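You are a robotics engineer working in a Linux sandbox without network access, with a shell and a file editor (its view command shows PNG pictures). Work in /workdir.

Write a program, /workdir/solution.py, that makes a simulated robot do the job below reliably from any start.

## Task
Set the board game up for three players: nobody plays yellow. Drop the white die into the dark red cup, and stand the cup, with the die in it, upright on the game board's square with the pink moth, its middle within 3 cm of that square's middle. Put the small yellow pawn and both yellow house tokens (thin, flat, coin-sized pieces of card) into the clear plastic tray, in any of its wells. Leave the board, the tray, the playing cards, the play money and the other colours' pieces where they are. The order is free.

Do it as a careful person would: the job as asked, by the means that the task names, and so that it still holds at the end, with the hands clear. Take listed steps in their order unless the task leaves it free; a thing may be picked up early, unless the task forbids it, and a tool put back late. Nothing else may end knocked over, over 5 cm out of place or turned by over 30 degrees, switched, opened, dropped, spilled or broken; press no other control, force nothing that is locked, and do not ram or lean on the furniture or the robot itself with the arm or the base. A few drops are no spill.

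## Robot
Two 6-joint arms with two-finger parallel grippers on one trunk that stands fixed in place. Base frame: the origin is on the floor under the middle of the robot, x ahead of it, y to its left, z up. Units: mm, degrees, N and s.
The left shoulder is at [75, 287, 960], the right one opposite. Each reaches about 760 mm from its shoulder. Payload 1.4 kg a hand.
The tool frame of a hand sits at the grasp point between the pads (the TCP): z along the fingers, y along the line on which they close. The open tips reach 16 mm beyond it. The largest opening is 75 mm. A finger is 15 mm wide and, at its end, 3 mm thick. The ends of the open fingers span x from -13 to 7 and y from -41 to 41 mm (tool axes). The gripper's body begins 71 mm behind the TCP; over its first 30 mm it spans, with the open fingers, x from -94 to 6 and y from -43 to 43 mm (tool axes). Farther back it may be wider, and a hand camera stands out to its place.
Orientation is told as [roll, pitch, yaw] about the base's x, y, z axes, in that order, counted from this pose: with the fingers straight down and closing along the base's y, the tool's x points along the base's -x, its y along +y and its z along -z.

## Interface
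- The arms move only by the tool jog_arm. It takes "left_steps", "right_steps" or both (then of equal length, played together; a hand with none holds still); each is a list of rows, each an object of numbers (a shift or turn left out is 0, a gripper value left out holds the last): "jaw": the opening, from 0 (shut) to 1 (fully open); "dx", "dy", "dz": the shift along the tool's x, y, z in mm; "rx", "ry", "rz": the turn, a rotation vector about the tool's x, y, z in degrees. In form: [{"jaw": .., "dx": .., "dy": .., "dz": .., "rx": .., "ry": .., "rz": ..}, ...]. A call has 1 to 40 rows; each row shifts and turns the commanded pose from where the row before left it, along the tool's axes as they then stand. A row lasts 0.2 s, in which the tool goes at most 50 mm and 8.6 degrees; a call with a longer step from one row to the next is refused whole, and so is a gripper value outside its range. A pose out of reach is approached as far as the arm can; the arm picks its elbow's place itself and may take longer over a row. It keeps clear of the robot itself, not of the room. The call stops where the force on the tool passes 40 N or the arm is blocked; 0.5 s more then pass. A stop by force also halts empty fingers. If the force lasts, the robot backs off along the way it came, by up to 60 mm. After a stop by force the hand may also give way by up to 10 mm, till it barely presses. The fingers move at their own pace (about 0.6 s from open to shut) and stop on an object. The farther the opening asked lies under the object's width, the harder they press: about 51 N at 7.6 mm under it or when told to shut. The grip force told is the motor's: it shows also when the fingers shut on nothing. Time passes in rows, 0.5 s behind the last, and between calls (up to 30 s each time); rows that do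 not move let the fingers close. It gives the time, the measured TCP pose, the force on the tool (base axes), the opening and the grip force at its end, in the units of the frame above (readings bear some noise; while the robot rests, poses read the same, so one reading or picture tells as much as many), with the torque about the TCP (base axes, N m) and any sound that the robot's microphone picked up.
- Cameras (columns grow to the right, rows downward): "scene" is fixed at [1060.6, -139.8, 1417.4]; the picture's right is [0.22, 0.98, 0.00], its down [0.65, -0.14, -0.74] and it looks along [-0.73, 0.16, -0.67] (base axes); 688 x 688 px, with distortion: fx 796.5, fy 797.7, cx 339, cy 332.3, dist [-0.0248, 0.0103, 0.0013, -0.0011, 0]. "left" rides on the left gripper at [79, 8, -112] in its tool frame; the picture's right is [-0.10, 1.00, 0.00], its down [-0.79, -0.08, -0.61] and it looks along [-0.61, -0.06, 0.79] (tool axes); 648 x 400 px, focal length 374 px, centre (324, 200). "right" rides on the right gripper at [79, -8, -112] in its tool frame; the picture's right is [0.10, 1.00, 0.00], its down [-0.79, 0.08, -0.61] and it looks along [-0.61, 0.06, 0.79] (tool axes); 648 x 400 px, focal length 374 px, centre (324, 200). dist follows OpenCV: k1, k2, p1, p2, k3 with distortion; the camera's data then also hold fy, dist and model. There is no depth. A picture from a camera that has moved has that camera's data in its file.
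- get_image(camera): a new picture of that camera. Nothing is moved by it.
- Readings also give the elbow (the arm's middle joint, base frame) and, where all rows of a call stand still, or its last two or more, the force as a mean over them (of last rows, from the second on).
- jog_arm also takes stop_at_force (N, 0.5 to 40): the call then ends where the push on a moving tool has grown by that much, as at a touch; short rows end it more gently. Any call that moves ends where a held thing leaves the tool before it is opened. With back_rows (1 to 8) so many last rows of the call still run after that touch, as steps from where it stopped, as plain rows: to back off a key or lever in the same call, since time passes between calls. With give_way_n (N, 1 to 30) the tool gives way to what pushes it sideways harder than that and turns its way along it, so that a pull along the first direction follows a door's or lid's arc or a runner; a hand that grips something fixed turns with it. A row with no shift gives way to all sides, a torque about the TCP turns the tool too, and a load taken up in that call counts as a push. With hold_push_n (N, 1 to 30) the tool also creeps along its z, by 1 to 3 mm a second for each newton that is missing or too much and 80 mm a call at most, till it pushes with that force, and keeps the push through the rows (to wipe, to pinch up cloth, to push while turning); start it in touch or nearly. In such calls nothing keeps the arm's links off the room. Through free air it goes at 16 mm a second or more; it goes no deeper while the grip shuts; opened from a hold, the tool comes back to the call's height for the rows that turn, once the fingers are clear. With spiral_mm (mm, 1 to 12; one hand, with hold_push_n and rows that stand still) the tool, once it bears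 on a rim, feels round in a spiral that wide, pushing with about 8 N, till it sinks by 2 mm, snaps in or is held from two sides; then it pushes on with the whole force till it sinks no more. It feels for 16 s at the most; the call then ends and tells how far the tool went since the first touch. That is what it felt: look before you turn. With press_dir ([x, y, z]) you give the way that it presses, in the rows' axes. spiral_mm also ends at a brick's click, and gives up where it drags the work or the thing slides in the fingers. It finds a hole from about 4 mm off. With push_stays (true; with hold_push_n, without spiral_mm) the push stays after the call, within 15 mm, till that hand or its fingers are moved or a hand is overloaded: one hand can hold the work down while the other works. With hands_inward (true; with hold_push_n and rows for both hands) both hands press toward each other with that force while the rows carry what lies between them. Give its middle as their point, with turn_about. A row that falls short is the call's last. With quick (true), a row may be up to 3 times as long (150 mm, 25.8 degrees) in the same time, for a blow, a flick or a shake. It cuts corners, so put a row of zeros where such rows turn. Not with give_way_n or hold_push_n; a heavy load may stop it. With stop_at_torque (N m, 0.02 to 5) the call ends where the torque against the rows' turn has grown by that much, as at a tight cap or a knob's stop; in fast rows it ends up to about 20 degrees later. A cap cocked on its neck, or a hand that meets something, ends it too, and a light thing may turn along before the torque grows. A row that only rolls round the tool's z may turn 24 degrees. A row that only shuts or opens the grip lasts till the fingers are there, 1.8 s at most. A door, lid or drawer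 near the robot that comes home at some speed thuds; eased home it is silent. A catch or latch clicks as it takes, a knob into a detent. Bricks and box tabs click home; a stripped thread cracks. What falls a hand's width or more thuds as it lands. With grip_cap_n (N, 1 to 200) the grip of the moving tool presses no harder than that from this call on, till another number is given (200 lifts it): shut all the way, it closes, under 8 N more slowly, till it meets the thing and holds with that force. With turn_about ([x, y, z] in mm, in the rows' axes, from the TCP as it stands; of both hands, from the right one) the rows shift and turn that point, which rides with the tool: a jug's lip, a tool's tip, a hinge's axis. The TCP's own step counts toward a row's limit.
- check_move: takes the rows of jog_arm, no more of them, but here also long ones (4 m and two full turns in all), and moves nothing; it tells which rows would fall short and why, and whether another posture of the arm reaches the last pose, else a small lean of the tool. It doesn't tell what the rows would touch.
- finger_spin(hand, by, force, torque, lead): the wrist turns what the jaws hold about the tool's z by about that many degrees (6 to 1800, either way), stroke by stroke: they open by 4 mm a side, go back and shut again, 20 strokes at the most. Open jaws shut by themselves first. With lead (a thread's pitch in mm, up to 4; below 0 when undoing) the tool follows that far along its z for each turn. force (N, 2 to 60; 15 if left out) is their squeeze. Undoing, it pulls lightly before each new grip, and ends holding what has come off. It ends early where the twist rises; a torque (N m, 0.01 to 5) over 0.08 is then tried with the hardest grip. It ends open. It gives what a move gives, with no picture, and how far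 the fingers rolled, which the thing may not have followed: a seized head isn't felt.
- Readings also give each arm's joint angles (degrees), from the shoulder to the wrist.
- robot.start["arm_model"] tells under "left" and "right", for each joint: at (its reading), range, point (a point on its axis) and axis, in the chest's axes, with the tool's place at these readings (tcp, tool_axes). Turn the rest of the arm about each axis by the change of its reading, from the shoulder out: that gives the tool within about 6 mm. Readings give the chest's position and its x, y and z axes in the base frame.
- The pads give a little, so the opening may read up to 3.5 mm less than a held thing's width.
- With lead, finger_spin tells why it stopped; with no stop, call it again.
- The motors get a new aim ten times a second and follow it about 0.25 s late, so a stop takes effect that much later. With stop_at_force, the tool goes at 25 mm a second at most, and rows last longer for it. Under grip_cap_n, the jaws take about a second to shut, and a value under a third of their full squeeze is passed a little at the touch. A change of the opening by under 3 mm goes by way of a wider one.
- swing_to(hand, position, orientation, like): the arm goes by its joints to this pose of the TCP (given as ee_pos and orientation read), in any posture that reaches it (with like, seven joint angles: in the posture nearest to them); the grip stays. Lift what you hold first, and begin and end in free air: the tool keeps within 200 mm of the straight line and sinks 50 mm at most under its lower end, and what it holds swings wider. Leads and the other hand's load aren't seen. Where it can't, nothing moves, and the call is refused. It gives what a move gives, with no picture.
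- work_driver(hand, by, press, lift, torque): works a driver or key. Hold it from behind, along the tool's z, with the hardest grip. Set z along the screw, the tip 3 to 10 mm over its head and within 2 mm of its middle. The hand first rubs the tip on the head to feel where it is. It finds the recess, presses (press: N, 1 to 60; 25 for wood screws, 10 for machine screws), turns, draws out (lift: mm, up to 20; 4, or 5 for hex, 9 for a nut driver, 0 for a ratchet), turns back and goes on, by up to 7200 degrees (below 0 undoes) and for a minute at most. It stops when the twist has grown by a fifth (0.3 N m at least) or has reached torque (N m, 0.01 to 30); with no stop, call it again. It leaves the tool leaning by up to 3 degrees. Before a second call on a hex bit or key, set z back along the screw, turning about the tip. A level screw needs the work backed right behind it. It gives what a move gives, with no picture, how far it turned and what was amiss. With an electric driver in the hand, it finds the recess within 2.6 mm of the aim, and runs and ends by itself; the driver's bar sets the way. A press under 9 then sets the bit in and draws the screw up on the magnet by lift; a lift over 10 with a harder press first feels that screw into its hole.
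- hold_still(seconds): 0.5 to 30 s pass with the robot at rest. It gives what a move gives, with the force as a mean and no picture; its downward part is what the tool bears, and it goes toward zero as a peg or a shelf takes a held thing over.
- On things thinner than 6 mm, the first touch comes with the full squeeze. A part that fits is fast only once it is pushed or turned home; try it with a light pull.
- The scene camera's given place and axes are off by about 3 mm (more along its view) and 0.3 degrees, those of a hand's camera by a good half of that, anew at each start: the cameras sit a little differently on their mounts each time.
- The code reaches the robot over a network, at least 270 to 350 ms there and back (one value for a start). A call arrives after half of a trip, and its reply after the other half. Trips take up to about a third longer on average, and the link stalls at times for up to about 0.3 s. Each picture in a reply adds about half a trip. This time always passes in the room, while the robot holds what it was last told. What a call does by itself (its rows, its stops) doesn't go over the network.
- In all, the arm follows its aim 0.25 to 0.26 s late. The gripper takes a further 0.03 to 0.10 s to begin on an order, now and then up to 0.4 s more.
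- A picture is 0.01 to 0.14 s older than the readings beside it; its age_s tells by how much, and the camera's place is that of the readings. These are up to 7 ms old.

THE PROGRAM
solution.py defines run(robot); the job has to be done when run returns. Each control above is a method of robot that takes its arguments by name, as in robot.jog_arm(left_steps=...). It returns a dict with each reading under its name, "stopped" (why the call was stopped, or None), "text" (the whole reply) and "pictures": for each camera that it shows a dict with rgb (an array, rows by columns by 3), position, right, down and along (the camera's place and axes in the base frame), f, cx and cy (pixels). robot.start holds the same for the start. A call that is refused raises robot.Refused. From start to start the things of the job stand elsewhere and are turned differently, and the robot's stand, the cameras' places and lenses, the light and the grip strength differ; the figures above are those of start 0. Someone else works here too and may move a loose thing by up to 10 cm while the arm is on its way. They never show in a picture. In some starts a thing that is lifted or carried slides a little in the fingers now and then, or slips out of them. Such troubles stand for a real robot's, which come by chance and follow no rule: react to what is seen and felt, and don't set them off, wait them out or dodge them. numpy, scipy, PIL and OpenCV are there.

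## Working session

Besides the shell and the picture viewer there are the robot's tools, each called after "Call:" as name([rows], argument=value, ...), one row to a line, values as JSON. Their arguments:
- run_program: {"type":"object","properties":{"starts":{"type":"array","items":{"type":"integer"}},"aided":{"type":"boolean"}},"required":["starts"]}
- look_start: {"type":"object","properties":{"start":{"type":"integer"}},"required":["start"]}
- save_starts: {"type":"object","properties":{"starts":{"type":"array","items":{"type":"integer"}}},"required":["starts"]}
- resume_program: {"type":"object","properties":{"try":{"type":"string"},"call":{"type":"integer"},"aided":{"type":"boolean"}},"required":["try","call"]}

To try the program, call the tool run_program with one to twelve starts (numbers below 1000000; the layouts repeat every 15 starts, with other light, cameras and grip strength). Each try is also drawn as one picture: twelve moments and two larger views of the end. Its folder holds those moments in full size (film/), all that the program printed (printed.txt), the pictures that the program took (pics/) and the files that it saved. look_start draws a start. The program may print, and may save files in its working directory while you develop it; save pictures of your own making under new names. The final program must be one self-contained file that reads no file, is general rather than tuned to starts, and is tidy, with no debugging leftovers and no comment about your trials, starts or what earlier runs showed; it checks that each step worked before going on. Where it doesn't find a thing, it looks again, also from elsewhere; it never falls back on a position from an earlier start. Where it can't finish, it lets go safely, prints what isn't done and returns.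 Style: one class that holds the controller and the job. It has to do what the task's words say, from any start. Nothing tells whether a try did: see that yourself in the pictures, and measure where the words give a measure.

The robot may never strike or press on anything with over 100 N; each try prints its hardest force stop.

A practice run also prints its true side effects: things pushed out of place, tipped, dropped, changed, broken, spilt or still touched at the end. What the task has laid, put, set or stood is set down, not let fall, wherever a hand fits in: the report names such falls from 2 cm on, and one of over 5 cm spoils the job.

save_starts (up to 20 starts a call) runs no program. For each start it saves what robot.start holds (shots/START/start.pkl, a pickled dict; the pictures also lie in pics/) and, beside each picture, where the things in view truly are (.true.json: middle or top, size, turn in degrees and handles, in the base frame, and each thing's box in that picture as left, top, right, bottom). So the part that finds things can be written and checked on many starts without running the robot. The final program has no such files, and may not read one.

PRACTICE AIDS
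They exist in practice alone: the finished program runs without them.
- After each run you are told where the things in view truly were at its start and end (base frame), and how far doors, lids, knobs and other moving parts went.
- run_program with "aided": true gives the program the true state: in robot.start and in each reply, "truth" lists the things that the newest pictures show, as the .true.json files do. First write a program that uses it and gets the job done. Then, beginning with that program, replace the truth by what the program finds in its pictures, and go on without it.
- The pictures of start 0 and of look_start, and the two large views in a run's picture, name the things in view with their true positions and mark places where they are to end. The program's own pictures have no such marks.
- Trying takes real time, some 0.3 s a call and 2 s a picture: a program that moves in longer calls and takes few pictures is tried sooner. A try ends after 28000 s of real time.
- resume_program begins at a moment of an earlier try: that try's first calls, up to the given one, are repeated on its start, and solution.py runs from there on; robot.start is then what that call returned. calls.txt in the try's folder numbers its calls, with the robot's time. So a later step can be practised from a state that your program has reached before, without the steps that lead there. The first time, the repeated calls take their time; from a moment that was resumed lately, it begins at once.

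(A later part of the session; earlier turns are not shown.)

```bash
cd /workdir && wc -l src/* src_dev.py && cat src/10_head.py src/20_vision.py
```

```text
  167 src/10_head.py
  382 src/20_vision.py
   41 src/30_kinds.py
  649 src/40_ctrl.py
   50 src_dev.py
 1289 total
"""Sets the board game up for three players.

The die goes into the dark red cup, the cup onto the board's pink moth square, and the yellow
pawn and both yellow house tokens into the clear tray.  Units: mm, degrees, N.  A pose is
[x, y, z, roll, pitch, yaw] of a hand's TCP; a negative pitch leans the fingers outward.
"""
from collections import Counter
from contextlib import suppress
from functools import partial
from types import SimpleNamespace

import cv2
import numpy as np
from scipy import ndimage
from scipy.optimize import minimize
from scipy.spatial.transform import Rotation

# The robot.
HANDS = ("left", "right")
JOINTS = [0, 1, 3, 4, 5, 6]             # the readings' third joint does not exist
TOOL_DOWN = np.diag([-1.0, 1.0, -1.0])  # tool axes at zero roll, pitch and yaw
SHOULDERS = {"left": np.array([75.0, 287.0, 960.0]), "right": np.array([75.0, -287.0, 960.0])}
PARK = {"left": np.array([240.0, 300, 1000, 0, 0, 0]), "right": np.array([240.0, -300, 1000, 0, 0, 0])}
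WRIST = (-44.0, 0.0, -240.0)            # the forearm's end in tool axes
CAMERA = (79.0, 0.0, -112.0)
REACH, WRIST_TURN = 505.0, 105.0        # from shoulder to wrist; yaw against the arm's direction
FULL_OPENING = 75.0
TIP = 16.0                              # the fingertips' reach beyond the TCP
# Sections through a finger: tool z, least and greatest tool x, thickness.
FINGER = np.array([[TIP, -6, 6, 3], [-25, -42, 9, 11], [-40, -62, 10, 19],
                   [-48, -96, 10, 23], [-72, -96, 12, 24]])
HAND_PLAY = [0.2] * 3 + [1.0] * 3       # the part of a hand's error that changes with every move
SAG = 5.0                               # how far a rising hand stays under its command

# The table and the things.
TABLE_Z = 740.0
TRAVEL_Z, LOOK_Z, SEARCH_Z = 865.0, 885.0, 925.0
WORK_AREA = (np.array([550.0, 70.0]), (290.0, 480.0))  # middle and half sizes
TOKEN_RADIUS = 10.5
DIE_SIDE = 13.0
PAWN_AXIS_HEIGHT = 5.5
CUP_HEIGHT, CUP_FLOOR, CUP_RIM_RADIUS, CUP_FOOT_RADIUS = 75.0, 3.0, 31.5, 26.0
BOARD_CORNERS = [(x, y) for x in (-33, 400) for y in (-285, 120)]  # from the moth square's middle
TRAY_HEIGHT, TRAY_FLOOR, TRAY_HALF, TRAY_DIVIDER = 26.0, 3.5, (94, 132), -30
# The floors of the tray's wells in its own axes: middle and half sizes.
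WELLS = [((0, 50), (82, 70)), ((46, -80), (36, 39)), ((-46, -80), (36, 39))]
DIE_FACES = [[(0, 0)], [(-1, -1), (1, 1)], [(-1, -1), (0, 0), (1, 1)],
             [(-1, -1), (-1, 1), (1, -1), (1, 1)],
             [(-1, -1), (-1, 1), (0, 0), (1, -1), (1, 1)],
             [(-1, -1), (-1, 0), (-1, 1), (1, -1), (1, 0), (1, 1)]]


class Setback(Exception):
    """A step did not work out; the job goes on from a fresh look."""


# ---------------------------------------------------------------- geometry

def turn(vector):
    """The matrix of a rotation vector given in degrees."""
    return Rotation.from_rotvec(vector, degrees=True).as_matrix()


def heading(angle):
    return np.array([np.cos(np.radians(angle)), np.sin(np.radians(angle))])


def plane_turn(angle):
    """Columns: the x and y axes of a thing turned by this angle."""
    return np.column_stack([heading(angle), heading(angle + 90)])


def wrapped(angle, period=360):
    return (angle + period / 2) % period - period / 2


def at_height(xy, z):
    xy = np.asarray(xy, float)[..., :2]
    return np.concatenate([xy, np.full(xy.shape[:-1] + (1,), float(z))], -1)


def distance(a, b):
    return np.linalg.norm(np.asarray(a)[..., :2] - np.asarray(b)[..., :2], axis=-1)


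def tool_axes(pose):
    return Rotation.from_euler("xyz", pose[..., 3:], degrees=True).as_matrix() @ TOOL_DOWN


def in_base(pose, points):
    """Points given in tool axes, at one pose or at each of many."""
    return np.atleast_2d(points) @ np.swapaxes(tool_axes(pose), -1, -2) + pose[..., None, :3]


def pose_with(tool_point, place, orientation):
    """The pose at which a point of the tool lies at a place."""
    pose = np.r_[place, orientation].astype(float)
    return np.r_[pose[:3] - tool_axes(pose) @ tool_point, orientation]


def touching_pose(tool_point, xy, orientation):
    """The pose with a point of the tool over xy and the fingertips on the table."""
    pose = pose_with(tool_point, at_height(xy, 0), orientation)
    tips = in_base(pose, [(x, 0, TIP) for x in FINGER[0, 1:3]])
    return raised(pose, TABLE_Z - tips[:, 2].min())


def raised(pose, height):
    return pose + np.multiply.outer(height, [0, 0, 1, 0, 0, 0])


def at_least(pose, z):
    return raised(pose, np.maximum(z - pose[..., 2], 0))


def lookout(pose):
    """A high pose from which the hand's camera sees the surroundings of a low one."""
    axes = tool_axes(pose)
    back = axes[:, 2] * (LOOK_Z - pose[2]) / axes[2, 2] + 15 * axes[:, 0]
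    return pose + np.r_[back, 0, 0, 0]


def disturbed(pose, error):
    """A pose after a turn (error[:3]) about its TCP and a shift (error[3:])."""
    axes = turn(error[:3]) @ tool_axes(pose) @ TOOL_DOWN
    roll, pitch, yaw = Rotation.from_matrix(axes).as_euler("xyz", degrees=True)
    return np.r_[pose[:3] + error[3:], roll, pitch, pose[5] + wrapped(yaw - pose[5])]


def strain(hand, poses):
    """How hard poses are for an arm: over 1 where it cannot reach them from above."""
    arm = in_base(at_least(poses, TRAVEL_Z), WRIST)[..., 0, :] - SHOULDERS[hand]
    twist = poses[..., 5] - np.degrees(np.arctan2(arm[..., 1], arm[..., 0]))
    return np.maximum(np.linalg.norm(arm, axis=-1) / REACH, np.abs(twist) / WRIST_TURN)


def joint_axes(model, angles):
    """The directions of an arm's joint axes at the given joint angles."""
    rotation, axes = np.eye(3), []
    for joint in JOINTS:
        axes.append(rotation @ model["axis"][joint])
        rotation = turn(axes[-1] * (angles[joint] - model["at"][joint])) @ rotation
    return np.array(axes)


def hand_solids(opening):
    """The gripper as convex solids, each given by its corners in tool axes."""
    def section(row, side):
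        z, x0, x1, thickness = row
        return [(x, side * (opening / 2 + y), z) for x in (x0, x1) for y in (0, thickness)]

    solids = [np.array(section(a, side) + section(b, side))
              for side in (-1, 1) for a, b in zip(FINGER, FINGER[1:])]
    body = [(x, y, z) for x in (-96, 10) for y in (-45, 45) for z in (-62, -85)]
    return solids + [np.array(body, float)]


def hand_points(opening):
    """Points all over the outside of the fingers, the gripper's body and the camera."""
    points = []
    for z in (16, 10, 4, -2, -8, -14, -20, -28, -36, -48, -60):
        x0, x1, thickness = (np.interp(-z, -FINGER[:, 0], column) for column in FINGER.T[1:])
        points += [(x, side * (opening / 2 + y), z) for side in (-1, 1) for y in (0, thickness)
                   for x in np.linspace(x0, x1, int((x1 - x0) / 20) + 2)]
    points += [(x, y, -62) for x in np.linspace(-96, 10, 5) for y in (-45, -15, 15, 45)]
    points += [(x, y, -92) for x in (50, 78, 105) for y in (-32, 0, 32)]
    return np.array(points)

# ---------------------------------------------------------------- pictures

def make_view(picture):
    """A camera's place and its picture as lightness, yellowness and greenness.

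    The three tones are logarithmic and counted from the table's grey, so that they
    depend little on the light and on the camera.
    """
    u, _, v = np.linalg.svd(np.array([picture[k] for k in ("right", "down", "along")]).T)
    red, green, blue = np.moveaxis(np.log(picture["rgb"].astype(np.float32) + 4), -1, 0)
    light = (red + green) / 2
    tone = np.dstack([light, light - blue, green - red])
    grey = tone[(np.abs(tone[..., 1]) < 0.35) & (np.abs(tone[..., 2]) < 0.2)]
    if len(grey):
        tone -= np.median(grey[grey[:, 0] >= np.percentile(grey[:, 0], 88) - 0.4], 0)
    lens = np.array([[picture["f"], 0, picture["cx"]],
                     [0, picture.get("fy", picture["f"]), picture["cy"]], [0, 0, 1]])
    return SimpleNamespace(place=np.array(picture["position"], float), axes=u @ v, lens=lens,
                           dist=np.array(picture.get("dist", np.zeros(5)), float),
                           tone=tone, clear=np.ones(light.shape, np.uint8), stripe_x=-np.inf)


def moved(view, pivot, error):
    """The view after a turn (error[:3]) about a pivot and a shift (error[3:])."""
    rotation = turn(error[:3])
    place = pivot + rotation @ (view.place - pivot) + error[3:]
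    return SimpleNamespace(**{**vars(view), "axes": rotation @ view.axes, "place": place})


def project(view, points):
    """Pixels of points; those far outside the field of view land outside the picture."""
    q = (np.asarray(points, float) - view.place) @ view.axes
    x, y = np.moveaxis(np.clip(q[..., :2] / np.maximum(q[..., 2:], 1), -2, 2), -1, 0)
    k1, k2, p1, p2, k3 = view.dist
    r2 = np.minimum(x * x + y * y, 1.5)
    gain = 1 + r2 * (k1 + r2 * (k2 + r2 * k3))
    bent = np.stack([x * gain + 2 * p1 * x * y + p2 * (r2 + 2 * x * x),
                     y * gain + p1 * (r2 + 2 * y * y) + 2 * p2 * x * y], -1)
    return bent * np.diag(view.lens)[:2] + view.lens[:2, 2]


def hide(view, solid, margin=3):
    """Marks the part of the picture that a convex solid covers."""
    hull = cv2.convexHull(np.round(project(view, solid)).astype(np.int32))
    cv2.fillConvexPoly(view.clear, hull, 0)
    cv2.polylines(view.clear, [hull], True, 0, 2 * margin + 1)


def sample(view, points):
    """The tones at a grid of points, and which of the points are in clear sight."""
    pixels = project(view, points).astype(np.float32)
    steep = distance(points, view.place) < 1.7 * (view.place[2] - points[..., 2])
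    seen = steep & (cv2.remap(view.clear, pixels, None, cv2.INTER_NEAREST) > 0)
    tone = cv2.remap(view.tone, pixels, None, cv2.INTER_LINEAR, borderMode=cv2.BORDER_REPLICATE)
    return tone, seen


def top_view(view, area, z, step, angle=0.0):
    """The picture laid onto the level plane z, over an area (middle, half sizes)."""
    middle, half = area
    spans = [np.arange(-round(h / step), round(h / step) + 1) * step for h in half]
    local = np.stack(np.meshgrid(*spans, indexing="ij"), -1)
    xy = np.asarray(middle)[:2] + local @ plane_turn(angle).T
    tone, seen = sample(view, at_height(xy, z))
    return SimpleNamespace(xy=xy, local=local, seen=seen, step=step, light=tone[..., 0], yellow=tone[..., 1],
                           green=tone[..., 2], on_stripe=xy[..., 0] > view.stripe_x - 5)


def around(xy, half):
    return np.asarray(xy)[:2], (half, half)


def ring_mean(top, values, inner, outer):
    """For every point of a top view, the mean of what is seen in a ring around it."""
    n = int(np.ceil(outer / top.step))
    radius = np.hypot(*np.mgrid[-n:n + 1, -n:n + 1]) * top.step
    ring = np.clip((outer - radius) / top.step + 0.5, 0, 1)
    if inner:
        ring *= np.clip((radius - inner) / top.step + 0.5, 0, 1)
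    ring = (ring / ring.sum()).astype(np.float32)
    seen = top.seen.astype(np.float32)
    share = cv2.filter2D(seen, -1, ring, borderType=cv2.BORDER_CONSTANT)
    total = cv2.filter2D(seen * values.astype(np.float32), -1, ring, borderType=cv2.BORDER_CONSTANT)
    return total / np.maximum(share, 0.05)


def peaks(score, least, spacing):
    """Indices of the local maxima above a least score, the best first."""
    size = 2 * int(spacing) + 1
    found = np.argwhere((score > least) & (score >= ndimage.maximum_filter(score, size)))
    return sorted(map(tuple, found), key=lambda index: -score[index])


def printed(top):
    """Where the colour is neither the table's grey nor that of its yellow stripe."""
    off_colour = np.abs(top.green + 0.125 * np.maximum(top.yellow, 0)) > 0.11
    return off_colour | (top.yellow > 1.25) | (top.yellow < -0.45)


def clutter(top, inner, outer):
    """For every point of a top view, how much of a ring around it is not bare table."""
    return ring_mean(top, printed(top) | (top.yellow > 0.4) & ~top.on_stripe, inner, outer)


def blobs(top, mask):
    """Yields the connected parts of a mask that are wholly in sight: pixels and middle index."""
    count, labels, stats, middles = cv2.connectedComponentsWithStats(mask.astype(np.uint8))
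    cut = set(labels[~ndimage.minimum_filter(top.seen, 5, mode="constant")])
    for label in set(range(1, count)) - cut:
        if 15 < stats[label, cv2.CC_STAT_AREA] * top.step ** 2 < 600:
            yield labels == label, tuple(np.round(middles[label][::-1]).astype(int))


def find_tokens(view, area):
    """Middles of the yellow house tokens: a green roof in a yellow disc with an orange ring."""
    top = top_view(view, area, TABLE_Z + 1, 1.0)
    roof = ring_mean(top, top.green, 0, 4.5) - ring_mean(top, top.green, 7, 9.5)
    yellow = ring_mean(top, (top.yellow > 0.15) & (np.abs(top.green) < 0.27), 6, 9.5)
    plain = clutter(top, 14, 22) < 0.3
    whole = ndimage.minimum_filter(top.seen, 15)
    found = []
    for index in peaks(roof * (yellow > 0.8) * plain * whole, 0.09, 12)[:8]:
        near = top_view(view, around(top.xy[index], 22), TABLE_Z + 1, 0.4)
        rim = ring_mean(near, near.yellow, 5.5, 10.5) - ring_mean(near, near.yellow, 10.5, 13)
        ring = (ring_mean(near, near.green, 6, 7.5) + ring_mean(near, near.green, 9.5, 11)) / 2 \
            - ring_mean(near, near.green, 7.8, 9.2)
        score = np.where(np.hypot(*near.local.T).T < 5, np.maximum(rim, 0) + 3 * ring, -1)
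        best = np.unravel_index(score.argmax(), score.shape)
        radius = distance(near.xy, near.xy[best])
        house_is_pale = np.median(near.yellow[radius < 4]) < np.median(near.yellow[np.abs(radius - 6.5) < 1])
        if score[best] + roof[index] > 0.35 and house_is_pale:
            found.append(SimpleNamespace(xy=near.xy[best], yaw=0.0, score=score[best] + roof[index]))
    return sorted(found, key=lambda token: -token.score)


def find_upended_tokens(view, area):
    """Yellowish slivers on the bare grey table, as a token shows that stands on its edge."""
    top = top_view(view, area, TABLE_Z + TOKEN_RADIUS, 0.7)
    plain = (clutter(top, 22, 30) < 0.15) & (ring_mean(top, top.on_stripe, 0, 20) < 0.01)
    return [SimpleNamespace(xy=top.xy[blob].mean(0), yaw=0.0, score=1.0)
            for blob, index in blobs(top, ndimage.binary_closing(top.yellow > 0.22, np.ones((3, 3))))
            if plain[index] and 14 < np.hypot(*np.ptp(top.xy[blob], axis=0)) < 50]


def find_pawns(view, area):
    """The yellow pawn: a small, deep lemon blob of the pawn's outline."""
    top = top_view(view, area, TABLE_Z + PAWN_AXIS_HEIGHT, 0.7)
    ground = np.where(top.on_stripe, 1.1, 0.5)
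    mask = ndimage.binary_closing((top.yellow > ground) & (top.green < 0.25), np.ones((4, 4)))
    lemon = top.yellow + 4 * top.green > 0.9
    plain = clutter(top, 19, 27) < 0.3
    found = []
    for blob, index in blobs(top, mask):
        if plain[index] and lemon[blob].sum() * top.step ** 2 > 50 and lemon[blob].mean() > 0.4:
            found.append(fit_pawn(view, top.xy[index], ground[index]))
    return sorted((pawn for pawn in found if pawn.score > 0.6), key=lambda pawn: -pawn.score)


def pawn_solids(xy, yaw):
    """The lying pawn's cone and head; the yaw points from its foot to its head."""
    ring = heading(np.arange(0, 360, 30)).T
    cone = [(along, *(radius * point)) for along, radius in ((-13, 6.2), (5, 2)) for point in ring]
    head = [(9.3 + 3.7 * np.sin(arc), *(3.7 * np.cos(arc) * point))
            for arc in np.linspace(-1.4, 1.4, 5) for point in ring]
    lying = turn([0, 0, yaw]) @ turn([0, 6, 0])
    return [np.array(part) @ lying.T + at_height(xy, TABLE_Z + 4.8) for part in (cone, head)]


def fit_pawn(view, xy, ground):
    """Fits the pawn's outline to the yellow around a point; the score is their overlap."""
    step, z = 0.4, TABLE_Z + PAWN_AXIS_HEIGHT
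    top = top_view(view, around(xy, 22), z, step)
    yellow = ndimage.grey_closing(np.clip((top.yellow - ground) / 0.6 + 0.5, 0, 1), 7)

    def overlap(guess):
        drawn = np.zeros(yellow.shape, np.uint8)
        for solid in pawn_solids(guess[:2], guess[2]):
            rays = solid - view.place
            shadow = view.place[:2] + rays[:, :2] * (z - view.place[2]) / rays[:, 2:]
            corners = np.round((shadow - top.xy[0, 0])[:, ::-1] / step * 16).astype(np.int32)
            cv2.fillConvexPoly(drawn, cv2.convexHull(corners), 1, shift=4)
        shared = yellow[drawn > 0].sum()
        return shared / (drawn.sum() + yellow[radius < 17].sum() - shared)

    radius = distance(top.xy, xy)
    start = max((np.r_[xy + 2.5 * heading(yaw), yaw] for yaw in range(0, 360, 15)), key=overlap)
    best = minimize(lambda guess: -overlap(guess), start, method="Nelder-Mead", options={
        "initial_simplex": start + np.vstack([np.zeros(3), np.diag([1.5, 1.5, 8])]), "xatol": 0.2, "fatol": 0.002})
    return SimpleNamespace(xy=best.x[:2], yaw=best.x[2], score=-best.fun)


def find_dice(view, area):
    """Middle and turn of the die: a small cluster of dark pips on white, on plain ground."""
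    top = top_view(view, area, TABLE_Z + DIE_SIDE / 2, 0.7)
    lightness = np.minimum(top.light, cv2.medianBlur(top.light, 5) + 0.2)
    disc = cv2.getStructuringElement(cv2.MORPH_ELLIPSE, (9, 9))
    closed = cv2.morphologyEx(lightness, cv2.MORPH_CLOSE, disc)
    pips = np.clip(closed - lightness - 0.05, 0, 0.5) * (closed > -1.6)
    cluster = ring_mean(top, pips, 0, 8) - 3 * ring_mean(top, pips, 14, 28)
    white = ring_mean(top, (top.yellow > 0.35) | (np.abs(top.green) > 0.15), 0, 7) < 0.35
    plain = clutter(top, 14, 28) < 0.4
    whole = ndimage.minimum_filter(top.seen, 19)
    likely = peaks(cluster * white * plain * whole, 0.012, 14)[:8]
    found = [fit_die(view, top.xy[index], 6, TABLE_Z + DIE_SIDE) for index in likely]
    return sorted((die for die in found if die.score > 0.62 and die.depth > 0.3), key=lambda die: -die.score)


def fit_die(view, xy, reach, z):
    """Matches each face of a die, at each turn, around a point; depth is how dark the pips are."""
    step = 0.4
    local = np.moveaxis(np.mgrid[-15:16, -15:16], 0, -1) * step
    inside = np.hypot(*local.T) < 6.0
    slopes = np.linalg.qr(np.column_stack([np.ones(inside.sum()), local[inside]]))[0]
    blur = 0.6 * np.linalg.norm(at_height(xy, z) - view.place) / view.lens[0, 0] / step
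    faces = [(face, yaw) for face in DIE_FACES for yaw in range(0, 180 if len(face) in (2, 3, 6) else 90, 5)]
    patterns = []
    for face, yaw in faces:
        spots = 3.1 * np.array(face) @ plane_turn(yaw).T
        white = distance(local[:, :, None], spots).min(-1) > (2.2 if len(face) == 1 else 1.25)
        patterns.append(cv2.GaussianBlur(white.astype(np.float32), (0, 0), blur)[inside])
    top = top_view(view, around(xy, reach + 6), z, step)
    windows = np.lib.stride_tricks.sliding_window_view(np.exp(top.light), inside.shape)[..., inside]
    windows = windows / windows.mean(-1, keepdims=True)
    windows, patterns = (rows - rows @ slopes @ slopes.T for rows in (windows, np.array(patterns)))
    sizes = np.linalg.norm(patterns, axis=1)
    along = windows @ patterns.T / sizes
    handicap = [0.25 if len(face) == 1 else 0.1 if len(face) < 4 else 0 for face, _ in faces]
    scores = along / (np.linalg.norm(windows, axis=-1, keepdims=True) + 1e-3) - handicap
    row, column, which = np.unravel_index(scores.argmax(), scores.shape)
    return SimpleNamespace(xy=top.xy[row + 15, column + 15], yaw=float(faces[which][1]),
                           score=scores.max(), depth=along[row, column, which] / sizes[which])


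def cup_outline(xy, foot_z=TABLE_Z):
    circle = heading(np.arange(0, 360, 10)).T
    return np.vstack([at_height(xy + CUP_RIM_RADIUS * circle, foot_z + CUP_HEIGHT),
                      at_height(xy + CUP_FOOT_RADIUS * circle, foot_z)])


def dark_red(light, yellow, green):
    return (light - green / 2 < -0.6) & (green < -0.2) & (yellow > -0.1)


def find_cups(view, area):
    """Middle of the upright dark red cup, from a fit of its outline."""
    top = top_view(view, area, TABLE_Z + CUP_HEIGHT / 2, 2.0)
    filled = ring_mean(top, dark_red(top.light, top.yellow, top.green), 0, 34) * top.seen
    index = np.unravel_index(filled.argmax(), filled.shape)
    if filled[index] < 0.5:
        return []
    red = dark_red(*np.moveaxis(view.tone, -1, 0)) | (view.tone[..., 0] < -2.1) & (view.tone[..., 2] < -0.1)
    votes = (ndimage.binary_closing(red, np.ones((5, 5))) - 0.5) * view.clear

    def covered(xy):
        drawn = np.zeros(votes.shape, np.uint8)
        corners = np.round(project(view, cup_outline(xy)) * 16).astype(np.int32)
        return cv2.fillConvexPoly(drawn, cv2.convexHull(corners), 1, shift=4) > 0

    start = top.xy[index]
    xy = minimize(lambda xy: -votes[covered(xy)].sum(), start, method="Nelder-Mead",
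                  options={"initial_simplex": start + [[0, 0], [6, 0], [0, 6]], "xatol": 0.1, "fatol": 5}).x
    inside = covered(xy) & (view.clear > 0)
    rim_seen = sample(view, cup_outline(xy)[None, :36])[1].mean()
    score = 2 * votes[inside].mean() if inside.any() else 0
    return [SimpleNamespace(xy=xy, yaw=0.0, score=score)] if score > 0.45 and rim_seen > 0.6 else []


def find_moths(view, area):
    """Middle of the pink moth's square: the largest pink figure, beside a red square."""
    top = top_view(view, area, TABLE_Z + 1, 1.0)
    pink = (top.green < -0.16) & (top.yellow < -0.02) & (top.light > -1.7) & top.seen
    red = (top.green < -0.6) & (top.yellow > 0.1) & (top.light - top.green / 2 > -0.6) & top.seen
    beside_red = ring_mean(top, red, 26, 48) > 0.06
    score = ring_mean(top, pink, 0, 20) * beside_red * top.seen
    index = np.unravel_index(score.argmax(), score.shape)
    if score[index] < 0.35 or not top.seen[distance(top.xy, top.xy[index]) < 26].all():
        return []
    xy = top.xy[pink & (distance(top.xy, top.xy[index]) < 24)].mean(0)
    return [SimpleNamespace(xy=xy, yaw=0.0, score=score[index])]


def board_marks(view, moth):
    """Places and descriptions of the distinct spots on and around the board."""
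    top = top_view(view, around(moth + np.mean(BOARD_CORNERS, 0), 300), TABLE_Z + 1, 1.0)
    grey = np.clip(200 + 80 * top.light, 0, 255).astype(np.uint8)
    points, looks = cv2.SIFT_create().detectAndCompute(grey, ndimage.minimum_filter(top.seen, 9).astype(np.uint8))
    places = np.array([top.xy[0, 0] + point.pt[::-1] for point in points]).reshape(-1, 2)
    return SimpleNamespace(moth=moth, places=places, looks=looks)


def follow_moth(view, before):
    """Where the moth's square is while it is covered, from how the board's print has moved."""
    now = board_marks(view, before.moth)
    if min(len(now.places), len(before.places)) < 15:
        return []
    offsets = before.places - before.moth
    on_board = ((offsets > np.min(BOARD_CORNERS, 0)) & (offsets < np.max(BOARD_CORNERS, 0))).all(1)
    pairs = [first for first, second in cv2.BFMatcher().knnMatch(before.looks, now.looks, k=2)
             if first.distance < 0.75 * second.distance and on_board[first.queryIdx]]
    if len(pairs) < 15:
        return []
    motion, agree = cv2.estimateAffinePartial2D(offsets[[pair.queryIdx for pair in pairs]],
                                                now.places[[pair.trainIdx for pair in pairs]])
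    return [SimpleNamespace(xy=motion[:, 2], yaw=0.0, score=1.0)] if agree.sum() >= 15 else []


def find_trays(view, area):
    """Middle and turn of the clear tray, from the faint lines of its rim and dividers."""
    rough = fit_tray(view, area, 3.0, np.arange(0, 180, 3.0))
    tray = fit_tray(view, around(rough.xy, 170), 1.5, rough.yaw + np.arange(-3, 3.5, 1.0))
    return [tray] if tray.score > 0.5 else []


def fit_tray(view, area, step, yaws):
    fine = 0.75
    top = top_view(view, area, TABLE_Z + TRAY_HEIGHT, fine)
    usable = ndimage.minimum_filter(top.seen & ~printed(top) & (top.light > -0.8), 3)
    smooth = cv2.GaussianBlur(top.light, (0, 0), 0.8)
    along_x, along_y = cv2.Sobel(smooth, -1, 0, 1) / 8, cv2.Sobel(smooth, -1, 1, 0) / 8
    weight = usable / (along_x ** 2 + along_y ** 2 + 0.006 ** 2)
    grain = np.dstack([(along_x ** 2 - along_y ** 2) * weight, 2 * along_x * along_y * weight])
    skip = round(step / fine)
    grain = cv2.GaussianBlur(grain, (0, 0), 0.75 * skip)[::skip, ::skip]
    pivot = (np.array(grain.shape[1::-1]) - 1) / 2
    size = int(np.hypot(*grain.shape[:2]))
    wide, long, divider, corners, thick = (round(length / step) for length in (*TRAY_HALF, TRAY_DIVIDER, 14, 4))

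    def line(values, box, rows, columns):
        mean = np.clip(cv2.blur(values, box[::-1], borderType=cv2.BORDER_CONSTANT), 0.02, None)
        return np.roll(np.sqrt(mean), (-rows, -columns), (0, 1))

    best = SimpleNamespace(score=0.0)
    for yaw in yaws:
        warp = cv2.getRotationMatrix2D(tuple(pivot), -yaw, 1)
        warp[:, 2] += size / 2 - pivot
        across = cv2.warpAffine(grain @ heading(2 * yaw).astype(np.float32), warp, (size, size))
        rim = sum(line(across, (1, 2 * long - corners), side * wide, 0)
                  + line(-across, (2 * wide - corners, 1), 0, side * long) for side in (-1, 1))
        for side, flip in ((1, 0), (-1, 180)):
            score = (rim + line(-across, (2 * wide - corners, thick), 0, side * divider)
                     + line(across, (thick, long + divider - corners), 0, side * (divider - long) // 2)) / 6
            row, column = np.unravel_index(score.argmax(), score.shape)
            if score[row, column] > best.score:
                offset = cv2.invertAffineTransform(warp) @ [column, row, 1]
                best = SimpleNamespace(xy=top.xy[0, 0] + offset[::-1] * step, yaw=yaw + flip,
                                       score=score[row, column])
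    return best


def find_border(view, kind):
    """Two points on the table's near edge or on that of its yellow stripe, or None."""
    (x, y), (depth, width) = WORK_AREA
    grid = np.stack(np.meshgrid(np.arange(x - depth, x + depth, 0.5),
                                np.arange(y - width, y + width, 2.0), indexing="ij"), -1)
    tone, seen = sample(view, at_height(grid, TABLE_Z))
    top = SimpleNamespace(light=tone[..., 0], yellow=tone[..., 1], green=tone[..., 2])
    values = top.yellow if kind == "stripe" else np.minimum(top.light, 0)
    values, plain, seen = (cv2.blur(image.astype(np.float32), (4, 1))[:, ::4]
                           for image in (values, ~printed(top), seen))
    rise = ndimage.gaussian_filter1d(values, 2.5, axis=0, order=1)
    mean = ndimage.uniform_filter1d(values, 20, axis=0)
    before, after = np.roll(mean, 18, 0), np.roll(mean, -18, 0)
    if kind == "stripe":
        likely = (np.abs(before) < 0.3) & (np.abs(after - 0.8) < 0.35)
    else:
        likely = (after > -0.55) & (after - before > 0.35)
    likely &= (ndimage.minimum_filter1d(seen, 25, axis=0) > 0.99) & (np.roll(plain, -12, 0) > 0.5)
    rise = np.where(likely, rise, 0)
    rows = rise.argmax(0)
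    points = grid[:, ::4][rows, np.arange(len(rows))][rise.max(0) > 0.015]
    if len(points) < 8:
        return None
    pairs = [(a, b) for a in points[::2] for b in points[1::3] if b[1] - a[1] > 40]
    fits = [np.abs(points[:, 0] - a[0] - (points[:, 1] - a[1]) * (b[0] - a[0]) / (b[1] - a[1])) < 1.2
            for a, b in pairs if abs(b[0] - a[0]) < 0.4 * (b[1] - a[1])]
    points = points[max(fits, key=np.sum)] if fits else points[:0]
    if len(points) < 8:
        return None
    ends = points[:, 1].mean() + points[:, 1].std() * np.array([-1, 1])
    return np.column_stack([np.polyval(np.polyfit(points[:, 1], points[:, 0], 1), ends), ends])
```

```bash
cd /workdir && cat src/30_kinds.py
```

```text
# ---------------------------------------------------------------- the kinds of things

def kind_of_thing(find, sure, seen_at, noise, half, radius, top):
    """A kind's finder, the score that an unexpected find needs, the height at which it is seen,
    how well it is located from half a metre away, and its room: a rounded box up to its top."""
    return SimpleNamespace(find=find, sure=sure, seen_at=seen_at, noise=noise, half=half, radius=radius, top=top)


def grip_of_thing(opening, force, widths, pitch, over, holds):
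    """The opening to come down with, the squeeze, the openings that mean that it is held, the
    best pitch, the height at which the tips clear it, and the ways to hold it: the hand's turn
    against the thing, the point along the thing's x, and a cost."""
    return SimpleNamespace(opening=opening, force=force, widths=widths, pitch=pitch, over=over, holds=holds)


UPENDED = "upended token"
KINDS = {
    "cup": kind_of_thing(find_cups, 0.6, CUP_HEIGHT / 2, 3.5, (0, 0), CUP_RIM_RADIUS, CUP_HEIGHT),
    "moth": kind_of_thing(find_moths, 0.35, 1.0, 3.0, (0, 0), 20.0, -np.inf),
    "tray": kind_of_thing(find_trays, 0.55, TRAY_HEIGHT, 3.0, TRAY_HALF, 0.0, TRAY_HEIGHT),
    "token": kind_of_thing(find_tokens, 0.42, 1.0, 0.8, (0, 0), TOKEN_RADIUS, 1.0),
    "pawn": kind_of_thing(find_pawns, 0.7, PAWN_AXIS_HEIGHT, 1.5, (8, 0), 6.5, 13.0),
    "die": kind_of_thing(find_dice, 0.76, DIE_SIDE, 1.2, (5, 5), 2.0, DIE_SIDE),
    UPENDED: kind_of_thing(find_upended_tokens, 0.0, TOKEN_RADIUS, 4.0, (0, 0), TOKEN_RADIUS, 2 * TOKEN_RADIUS),
}
LARGE_KINDS = ("cup", "moth", "tray")
FOR_THE_TRAY = {"token": 2, "pawn": 1}
BORDER_NOISE = {"stripe": 0.7, "edge": 1.2}

ALL_ROUND = [(angle, 0, 0) for angle in range(0, 360, 15)]
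GRIPS = {
    "token": grip_of_thing(38, 10, (-np.inf, 23), 0, 13, ALL_ROUND),
    UPENDED: grip_of_thing(46, 10, (-np.inf, 23), 0, 26, ALL_ROUND),
    # End to end, or across the rim of its foot: squeezed on its cone, the pawn shoots out.
    "pawn": grip_of_thing(42, 10, (8, 29), 0, 17, [(90, 0, 0), (270, 0, 0), (0, -11, 6), (180, -11, 6)]),
    "die": grip_of_thing(34, 15, (8, 20), -8, 17, ALL_ROUND[::6]),
    "cup": grip_of_thing(FULL_OPENING, 20, (50, 67), -18, 36, ALL_ROUND),
}
HELD_RIM = (-9.0, 0.0, -14.0)           # the middle of the held cup's rim in tool axes
```

```bash
cd /workdir && sed -n 1,330p src/40_ctrl.py
```

```text
class BoardGameSetter:
    """The controller and the job.

    The hands and the scene camera truly lie somewhat off their readings.  One Kalman
    filter holds these errors together with the places of the things and of the table's
    borders; every picture updates it, and all poses are planned as true poses.
    """

    def __init__(self, robot):
        self.robot = robot
        self.reading = robot.start
        self.command = {hand: self.read_pose(hand) for hand in HANDS}
        self.state, self.covariance = np.zeros(0), np.zeros((0, 0))
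        self.error_slots = {"scene": self.add_unknowns([0.3] * 3 + [3.5] * 3)}
        for hand in HANDS:
            self.error_slots[hand] = self.add_unknowns(
                [1.4] * 6 + [0.6] * 3 + [3, 3, 2] + [1.5] * 6 + HAND_PLAY)
        self.borders = {kind: self.add_unknowns([500, 0.2]) for kind in BORDER_NOISE}
        self.things = []
        self.mirages = []           # what only the scene camera saw and a close look did not
        self.board = None           # the board's print as the scene camera last saw it with the moth
        self.looks = 0
        self.busy = None            # the hand that is out of its parking place
        self.load = None
        self.roll_trim = Counter()
        self.die_in_cup = False

    # ------------------------------------------------------------ estimation

    def add_unknowns(self, spreads, values=0.0):
        slots = np.arange(len(spreads)) + len(self.state)
        self.state = np.pad(self.state, (0, len(spreads)))
        self.covariance = np.pad(self.covariance, (0, len(spreads)))
        self.state[slots] = values
        self.covariance[slots, slots] = np.square(spreads)
        return slots

    def surprise(self, rows, miss, noise):
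        """How many standard deviations a measurement lies off its prediction."""
        spread = rows @ self.covariance @ rows.T + noise ** 2 * np.eye(len(miss))
        return np.sqrt(miss @ np.linalg.solve(spread, miss))

    def absorb(self, rows, miss, noise):
        spread = rows @ self.covariance @ rows.T + noise ** 2 * np.eye(len(miss))
        gain = self.covariance @ rows.T @ np.linalg.inv(spread)
        self.state = self.state + gain @ miss
        self.covariance = self.covariance - gain @ spread @ gain.T

    def read_pose(self, hand):
        return np.r_[self.reading[hand + "_ee_pos"], self.reading[hand + "_orientation"]].astype(float)

    def error_basis(self, camera):
        """Maps the filter's state to the present turn and shift error of a camera or hand."""
        basis = np.zeros((6, len(self.state)))
        if camera == "scene":
            basis[:, self.error_slots[camera]] = np.eye(6)
        else:
            x, y = (self.read_pose(camera)[:2] - [430, 0]) / 200
            axes = joint_axes(self.robot.start["arm_model"][camera], self.reading[camera + "_joint angles"])
            joints, shift = np.vstack([axes.T, np.zeros((3, 6))]), np.eye(6)[:, 3:]
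            basis[:, self.error_slots[camera]] = np.hstack([joints, np.eye(6), x * shift, y * shift, np.eye(6)])
        return basis

    def error(self, camera):
        return self.error_basis(camera) @ self.state

    def true_pose(self, hand):
        return disturbed(self.read_pose(hand), self.error(hand))

    def corrected(self, shot):
        return moved(shot.view, shot.pivot, self.error(shot.camera))

    def sighting(self, shot, ray, z):
        """Where a ray (camera axes) meets the plane z, and how that depends on the state."""
        view = self.corrected(shot)
        ray = view.axes @ ray
        point = view.place + ray * (z - view.place[2]) / ray[2]
        motion = np.hstack([np.radians(np.cross(np.eye(3), point - shot.pivot).T), np.eye(3)])
        onto_plane = np.column_stack([np.eye(2), -ray[:2] / ray[2]])
        return point[:2], onto_plane @ motion @ self.error_basis(shot.camera)

    # ------------------------------------------------------------ what lies where

    def add_thing(self, kind, xy):
        thing = SimpleNamespace(kind=kind, slots=self.add_unknowns([200, 200], xy), yaw=0.0,
                                score=0.0, seen_by=set(), last_look=0)
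        self.things.append(thing)
        return thing

    def forget(self, thing):
        """Forgets a thing; a tray that has moved has taken its contents along."""
        self.things = [other for other in self.things if other is not thing and not (
            other.kind in FOR_THE_TRAY and thing.kind == "tray" and self.inside(thing, self.place_of(other)))]

    def unsettle(self, thing, spread):
        self.covariance[thing.slots, thing.slots] += spread ** 2

    def place_of(self, thing):
        return self.state[thing.slots]

    def border_x(self, kind, y):
        offset, slope = self.state[self.borders[kind]]
        return offset + slope * y

    def every(self, *kinds):
        return [thing for thing in self.things if thing.kind in kinds]

    def inside(self, tray, xy, margin=0):
        return (np.abs((xy - self.place_of(tray)) @ plane_turn(tray.yaw)) - margin < TRAY_HALF).all()

    def in_tray(self, xy, margin=0):
        return any(self.inside(tray, xy, margin) for tray in self.every("tray"))

    def is_stowed(self, thing):
        return thing.kind in FOR_THE_TRAY and self.in_tray(self.place_of(thing))

    def all_stowed(self, kind):
        return sum(map(self.is_stowed, self.every(kind))) >= FOR_THE_TRAY.get(kind, np.inf)

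    def loose(self, kind):
        """The known things of a kind, but for those that are already in the tray."""
        things = [thing for thing in self.every(kind) if not self.is_stowed(thing)]
        return things or (self.every(UPENDED) if kind == "token" else [])

    def known(self, kind, near=None):
        """The likeliest loose thing of a kind, or the one nearest to a place."""
        if not self.loose(kind):
            raise Setback(f"no {kind} is in sight")
        if near is None:
            return max(self.loose(kind), key=lambda thing: (len(thing.seen_by), thing.score))
        return min(self.loose(kind), key=lambda thing: distance(self.place_of(thing), near))

    def clearance(self, points, ignore=None):
        """The least gap between a set of points (or each of many sets) and the known things."""
        least = np.full(points.shape[:-2], np.inf)
        for thing in self.things:
            if thing is ignore:
                continue
            kind = KINDS[thing.kind]
            local = (points[..., :2] - self.place_of(thing)) @ plane_turn(thing.yaw)
            gap = np.linalg.norm(np.maximum(np.abs(local) - kind.half, 0), axis=-1) - kind.radius
            for middle, half in WELLS if thing.kind == "tray" else []:
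                gap = np.maximum(gap, (half - np.abs(local - middle)).min(-1))
            least = np.minimum(least, np.maximum(gap, points[..., 2] - TABLE_Z - kind.top).min(-1))
        return least

    # ------------------------------------------------------------ looking

    def shoot(self, camera):
        view = make_view(self.robot.get_image(camera=camera)["pictures"][camera])
        self.looks += 1
        if camera == "scene":
            return SimpleNamespace(camera=camera, view=view, pivot=view.place)
        pose = self.read_pose(camera)
        for solid in hand_solids(self.opening(camera)):
            hide(view, in_base(pose, solid))
        play = self.error_slots[camera][-6:]
        self.state[play] = 0
        self.covariance[play] = self.covariance[:, play] = 0
        self.covariance[play, play] = np.square(HAND_PLAY)
        return SimpleNamespace(camera=camera, view=view, pivot=pose[:3])

    def note_borders(self, shot):
        for kind, slots in self.borders.items():
            view = self.corrected(shot)
            points = find_border(view, kind)
            for ray in [] if points is None else (at_height(points, TABLE_Z) - view.place) @ view.axes:
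                (x, y), rows = self.sighting(shot, ray, TABLE_Z)
                rows = -rows[:1]
                rows[0, slots] = 1, y
                miss = np.array([x - self.border_x(kind, y)])
                if self.surprise(rows, miss, BORDER_NOISE[kind]) < 4:
                    self.absorb(rows, miss, BORDER_NOISE[kind])

    def plausible(self, camera, kind, xy):
        """Whether a find lies on the table and is neither a known mirage nor something else."""
        others = [mirage for mirage in self.mirages if camera == "scene" and mirage.kind == kind]
        if kind == UPENDED:
            others += self.every(*FOR_THE_TRAY)
            if self.in_tray(xy, 10):
                return False
        return xy[0] > self.border_x("edge", xy[1]) - 10 and all(
            distance(self.place_of(other), xy) > (25 if kind == UPENDED else 12) for other in others)

    def finds(self, shot, kind, area):
        view = self.corrected(shot)
        found = KINDS[kind].find(view, area)
        if kind == "moth" and shot.camera == "scene":
            if found:
                self.board = board_marks(view, found[0].xy)
            elif self.board:
                found = follow_moth(view, self.board)
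        return view, [find for find in found if self.plausible(shot.camera, kind, find.xy)]

    def note_things(self, shot, kind, area):
        """Enters what a picture shows of one kind of thing, and forgets what is gone."""
        view, finds = self.finds(shot, kind, area)
        seen, unseen = [], self.every(kind)
        for thing in unseen:
            self.unsettle(thing, 0.3)
        for found in finds:
            z = TABLE_Z + KINDS[kind].seen_at
            ray = (at_height(found.xy, z) - view.place) @ view.axes
            z += TRAY_FLOOR * (kind in FOR_THE_TRAY and self.in_tray(found.xy))
            noise = KINDS[kind].noise * np.clip(np.linalg.norm(ray) / 500, 0.5, 1.2)

            def compare(known):
                xy, rows = self.sighting(shot, ray, z)
                rows = -rows
                rows[[0, 1], known.slots] = 1
                return rows, xy - self.place_of(known), noise

            thing = min(unseen, key=lambda known: self.surprise(*compare(known)), default=None)
            if thing is None or self.surprise(*compare(thing)) > 3.5:
                if found.score < KINDS[kind].sure:
                    continue
                thing = self.add_thing(kind, found.xy)
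            seen.append(thing)
            unseen = [other for other in unseen if other is not thing]
            self.absorb(*compare(thing))
            if shot.camera != "scene" or thing.seen_by <= {"scene"} or kind == "tray":
                thing.yaw, thing.score = found.yaw, found.score
            thing.seen_by.add(shot.camera)
            thing.last_look = self.looks
        for thing in unseen:
            if any(kind in LARGE_KINDS or distance(self.place_of(other), self.place_of(thing)) < 14 for other in seen):
                self.forget(thing)
            elif self.should_show(shot, thing):
                self.forget(thing)
                if thing.seen_by == {"scene"} and shot.camera != "scene":
                    self.mirages.append(thing)

    def should_show(self, shot, thing):
        """Whether a picture would show a thing to be picked if that were still in its place."""
        xy = self.place_of(thing)
        if shot.camera == "scene":
            fair = not self.busy and "scene" in thing.seen_by
        else:
            fair = not self.load and distance(xy, shot.pivot) < 90
        patch = top_view(self.corrected(shot), around(xy, 16), TABLE_Z + KINDS[thing.kind].seen_at, 2.0)
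        return fair and thing.kind in GRIPS and not self.is_stowed(thing) and patch.seen.all()

    def look(self, camera, kinds=None):
        """Takes a picture and enters what it shows; the hands leave the tray to the scene camera."""
        shot = self.shoot(camera)
        self.note_borders(shot)
        shot.view.stripe_x = self.border_x("stripe", 0)
        area = WORK_AREA if camera == "scene" else around(shot.pivot, 220)
        for kind in kinds or [kind for kind in KINDS if camera == "scene" or kind != "tray"]:
            self.note_things(shot, kind, area)
            for thing in self.every(kind):
                if kind == "cup":
                    hide(self.corrected(shot), cup_outline(self.place_of(thing)))
                elif kind == "moth" and camera == "scene":
                    hide(self.corrected(shot), at_height(self.place_of(thing) + BOARD_CORNERS, TABLE_Z))

    def search(self, kind):
        """Unless a thing of a kind is known, the hands look for it along the table."""
        for x, pitch in ((0, 0), (70, -18)):
            for y in (10, 190, -170, 370, -330, 500):
                if self.loose(kind) or self.all_stowed(kind):
                    return
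                hand = "left" if y > 0 else "right"
                self.travel(hand, np.array([self.border_x("edge", y) + x, y, SEARCH_Z, 0, pitch, 0]), FULL_OPENING)
                self.look(hand, ["tray"] if kind == "tray" else None)

    # ------------------------------------------------------------ moving

    def opening(self, hand):
        return self.reading[hand + "_width"]

    def jog(self, hand, commands, opening=None, stride=30.0, rest=1, **options):
        """Takes the commanded pose through some poses, in straight lines."""
        path = [self.command[hand]]
        for pose in commands:
            change = pose - path[-1]
            count = max(np.linalg.norm(change[:3]) / stride, np.abs(change[3:]).sum() / 7, 1)
            path += list(np.linspace(path[-1], pose, int(np.ceil(count)) + 1)[1:])
        path += [path[-1]] * rest
        rows = []
        for start, end in zip(path, path[1:]):
            back = tool_axes(start).T
            twist = Rotation.from_matrix(back @ tool_axes(end)).as_rotvec(degrees=True)
            step = np.r_[back @ (end - start)[:3], twist]
            rows.append(dict(zip(("dx", "dy", "dz", "rx", "ry", "rz"), step.tolist())))
        if opening is not None:
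            rows[0]["jaw"] = float(np.clip(opening / FULL_OPENING, 0, 1))
        for first in range(0, len(rows), 40):
            before = self.opening(hand)
            self.reading = self.robot.jog_arm(**{hand + "_steps": rows[first:first + 40]}, **options)
            trouble = self.reading["stopped"] or next((key for key in self.reading if "out of reach" in key), None)
            if trouble:
                self.command[hand] = self.read_pose(hand)
                if self.load and self.load.is_token and self.opening(hand) < before - 3:
                    # A token that tips up between the fingers is still held, now by its faces.
                    return self.jog(hand, commands[-1:], opening, stride, rest, **options)
                raise Setback(f"a move ended early: {trouble}")
        self.command[hand] = path[-1]

    def go(self, hand, *poses, **options):
        """A free move through true poses; it ends some millimetres off."""
        self.jog(hand, [disturbed(pose, -self.error(hand)) for pose in poses], **options)

    def steer(self, hand, pose, stride):
        """A short move to a true pose that also makes up for the arm's present lag."""
        self.jog(hand, [self.command[hand] + pose - self.true_pose(hand)], stride=stride)

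    def grip(self, hand, opening, **options):
        self.jog(hand, [self.command[hand]], opening, rest=5, **options)

    def rise(self, hand, z):
        pose = self.true_pose(hand)
        if pose[2] < z - SAG:
            self.go(hand, at_least(pose, z + SAG), stride=15, rest=0)

    def travel(self, hand, pose, opening=None):
        """Takes a hand to a pose by a way above all things, the other hand being parked."""
        if self.busy != hand:
            self.withdraw()
        self.busy = hand
        self.rise(hand, TRAVEL_Z)
        self.go(hand, at_least(pose, TRAVEL_Z), opening=opening, rest=int(pose[2] >= TRAVEL_Z))
        if pose[2] < TRAVEL_Z:
            self.go(hand, pose, stride=15)

    def lag(self, hand):
        """How far a hand stands above its command; the soft arm presses with a third of a N per mm."""
        return self.read_pose(hand)[2] - self.command[hand][2]
```

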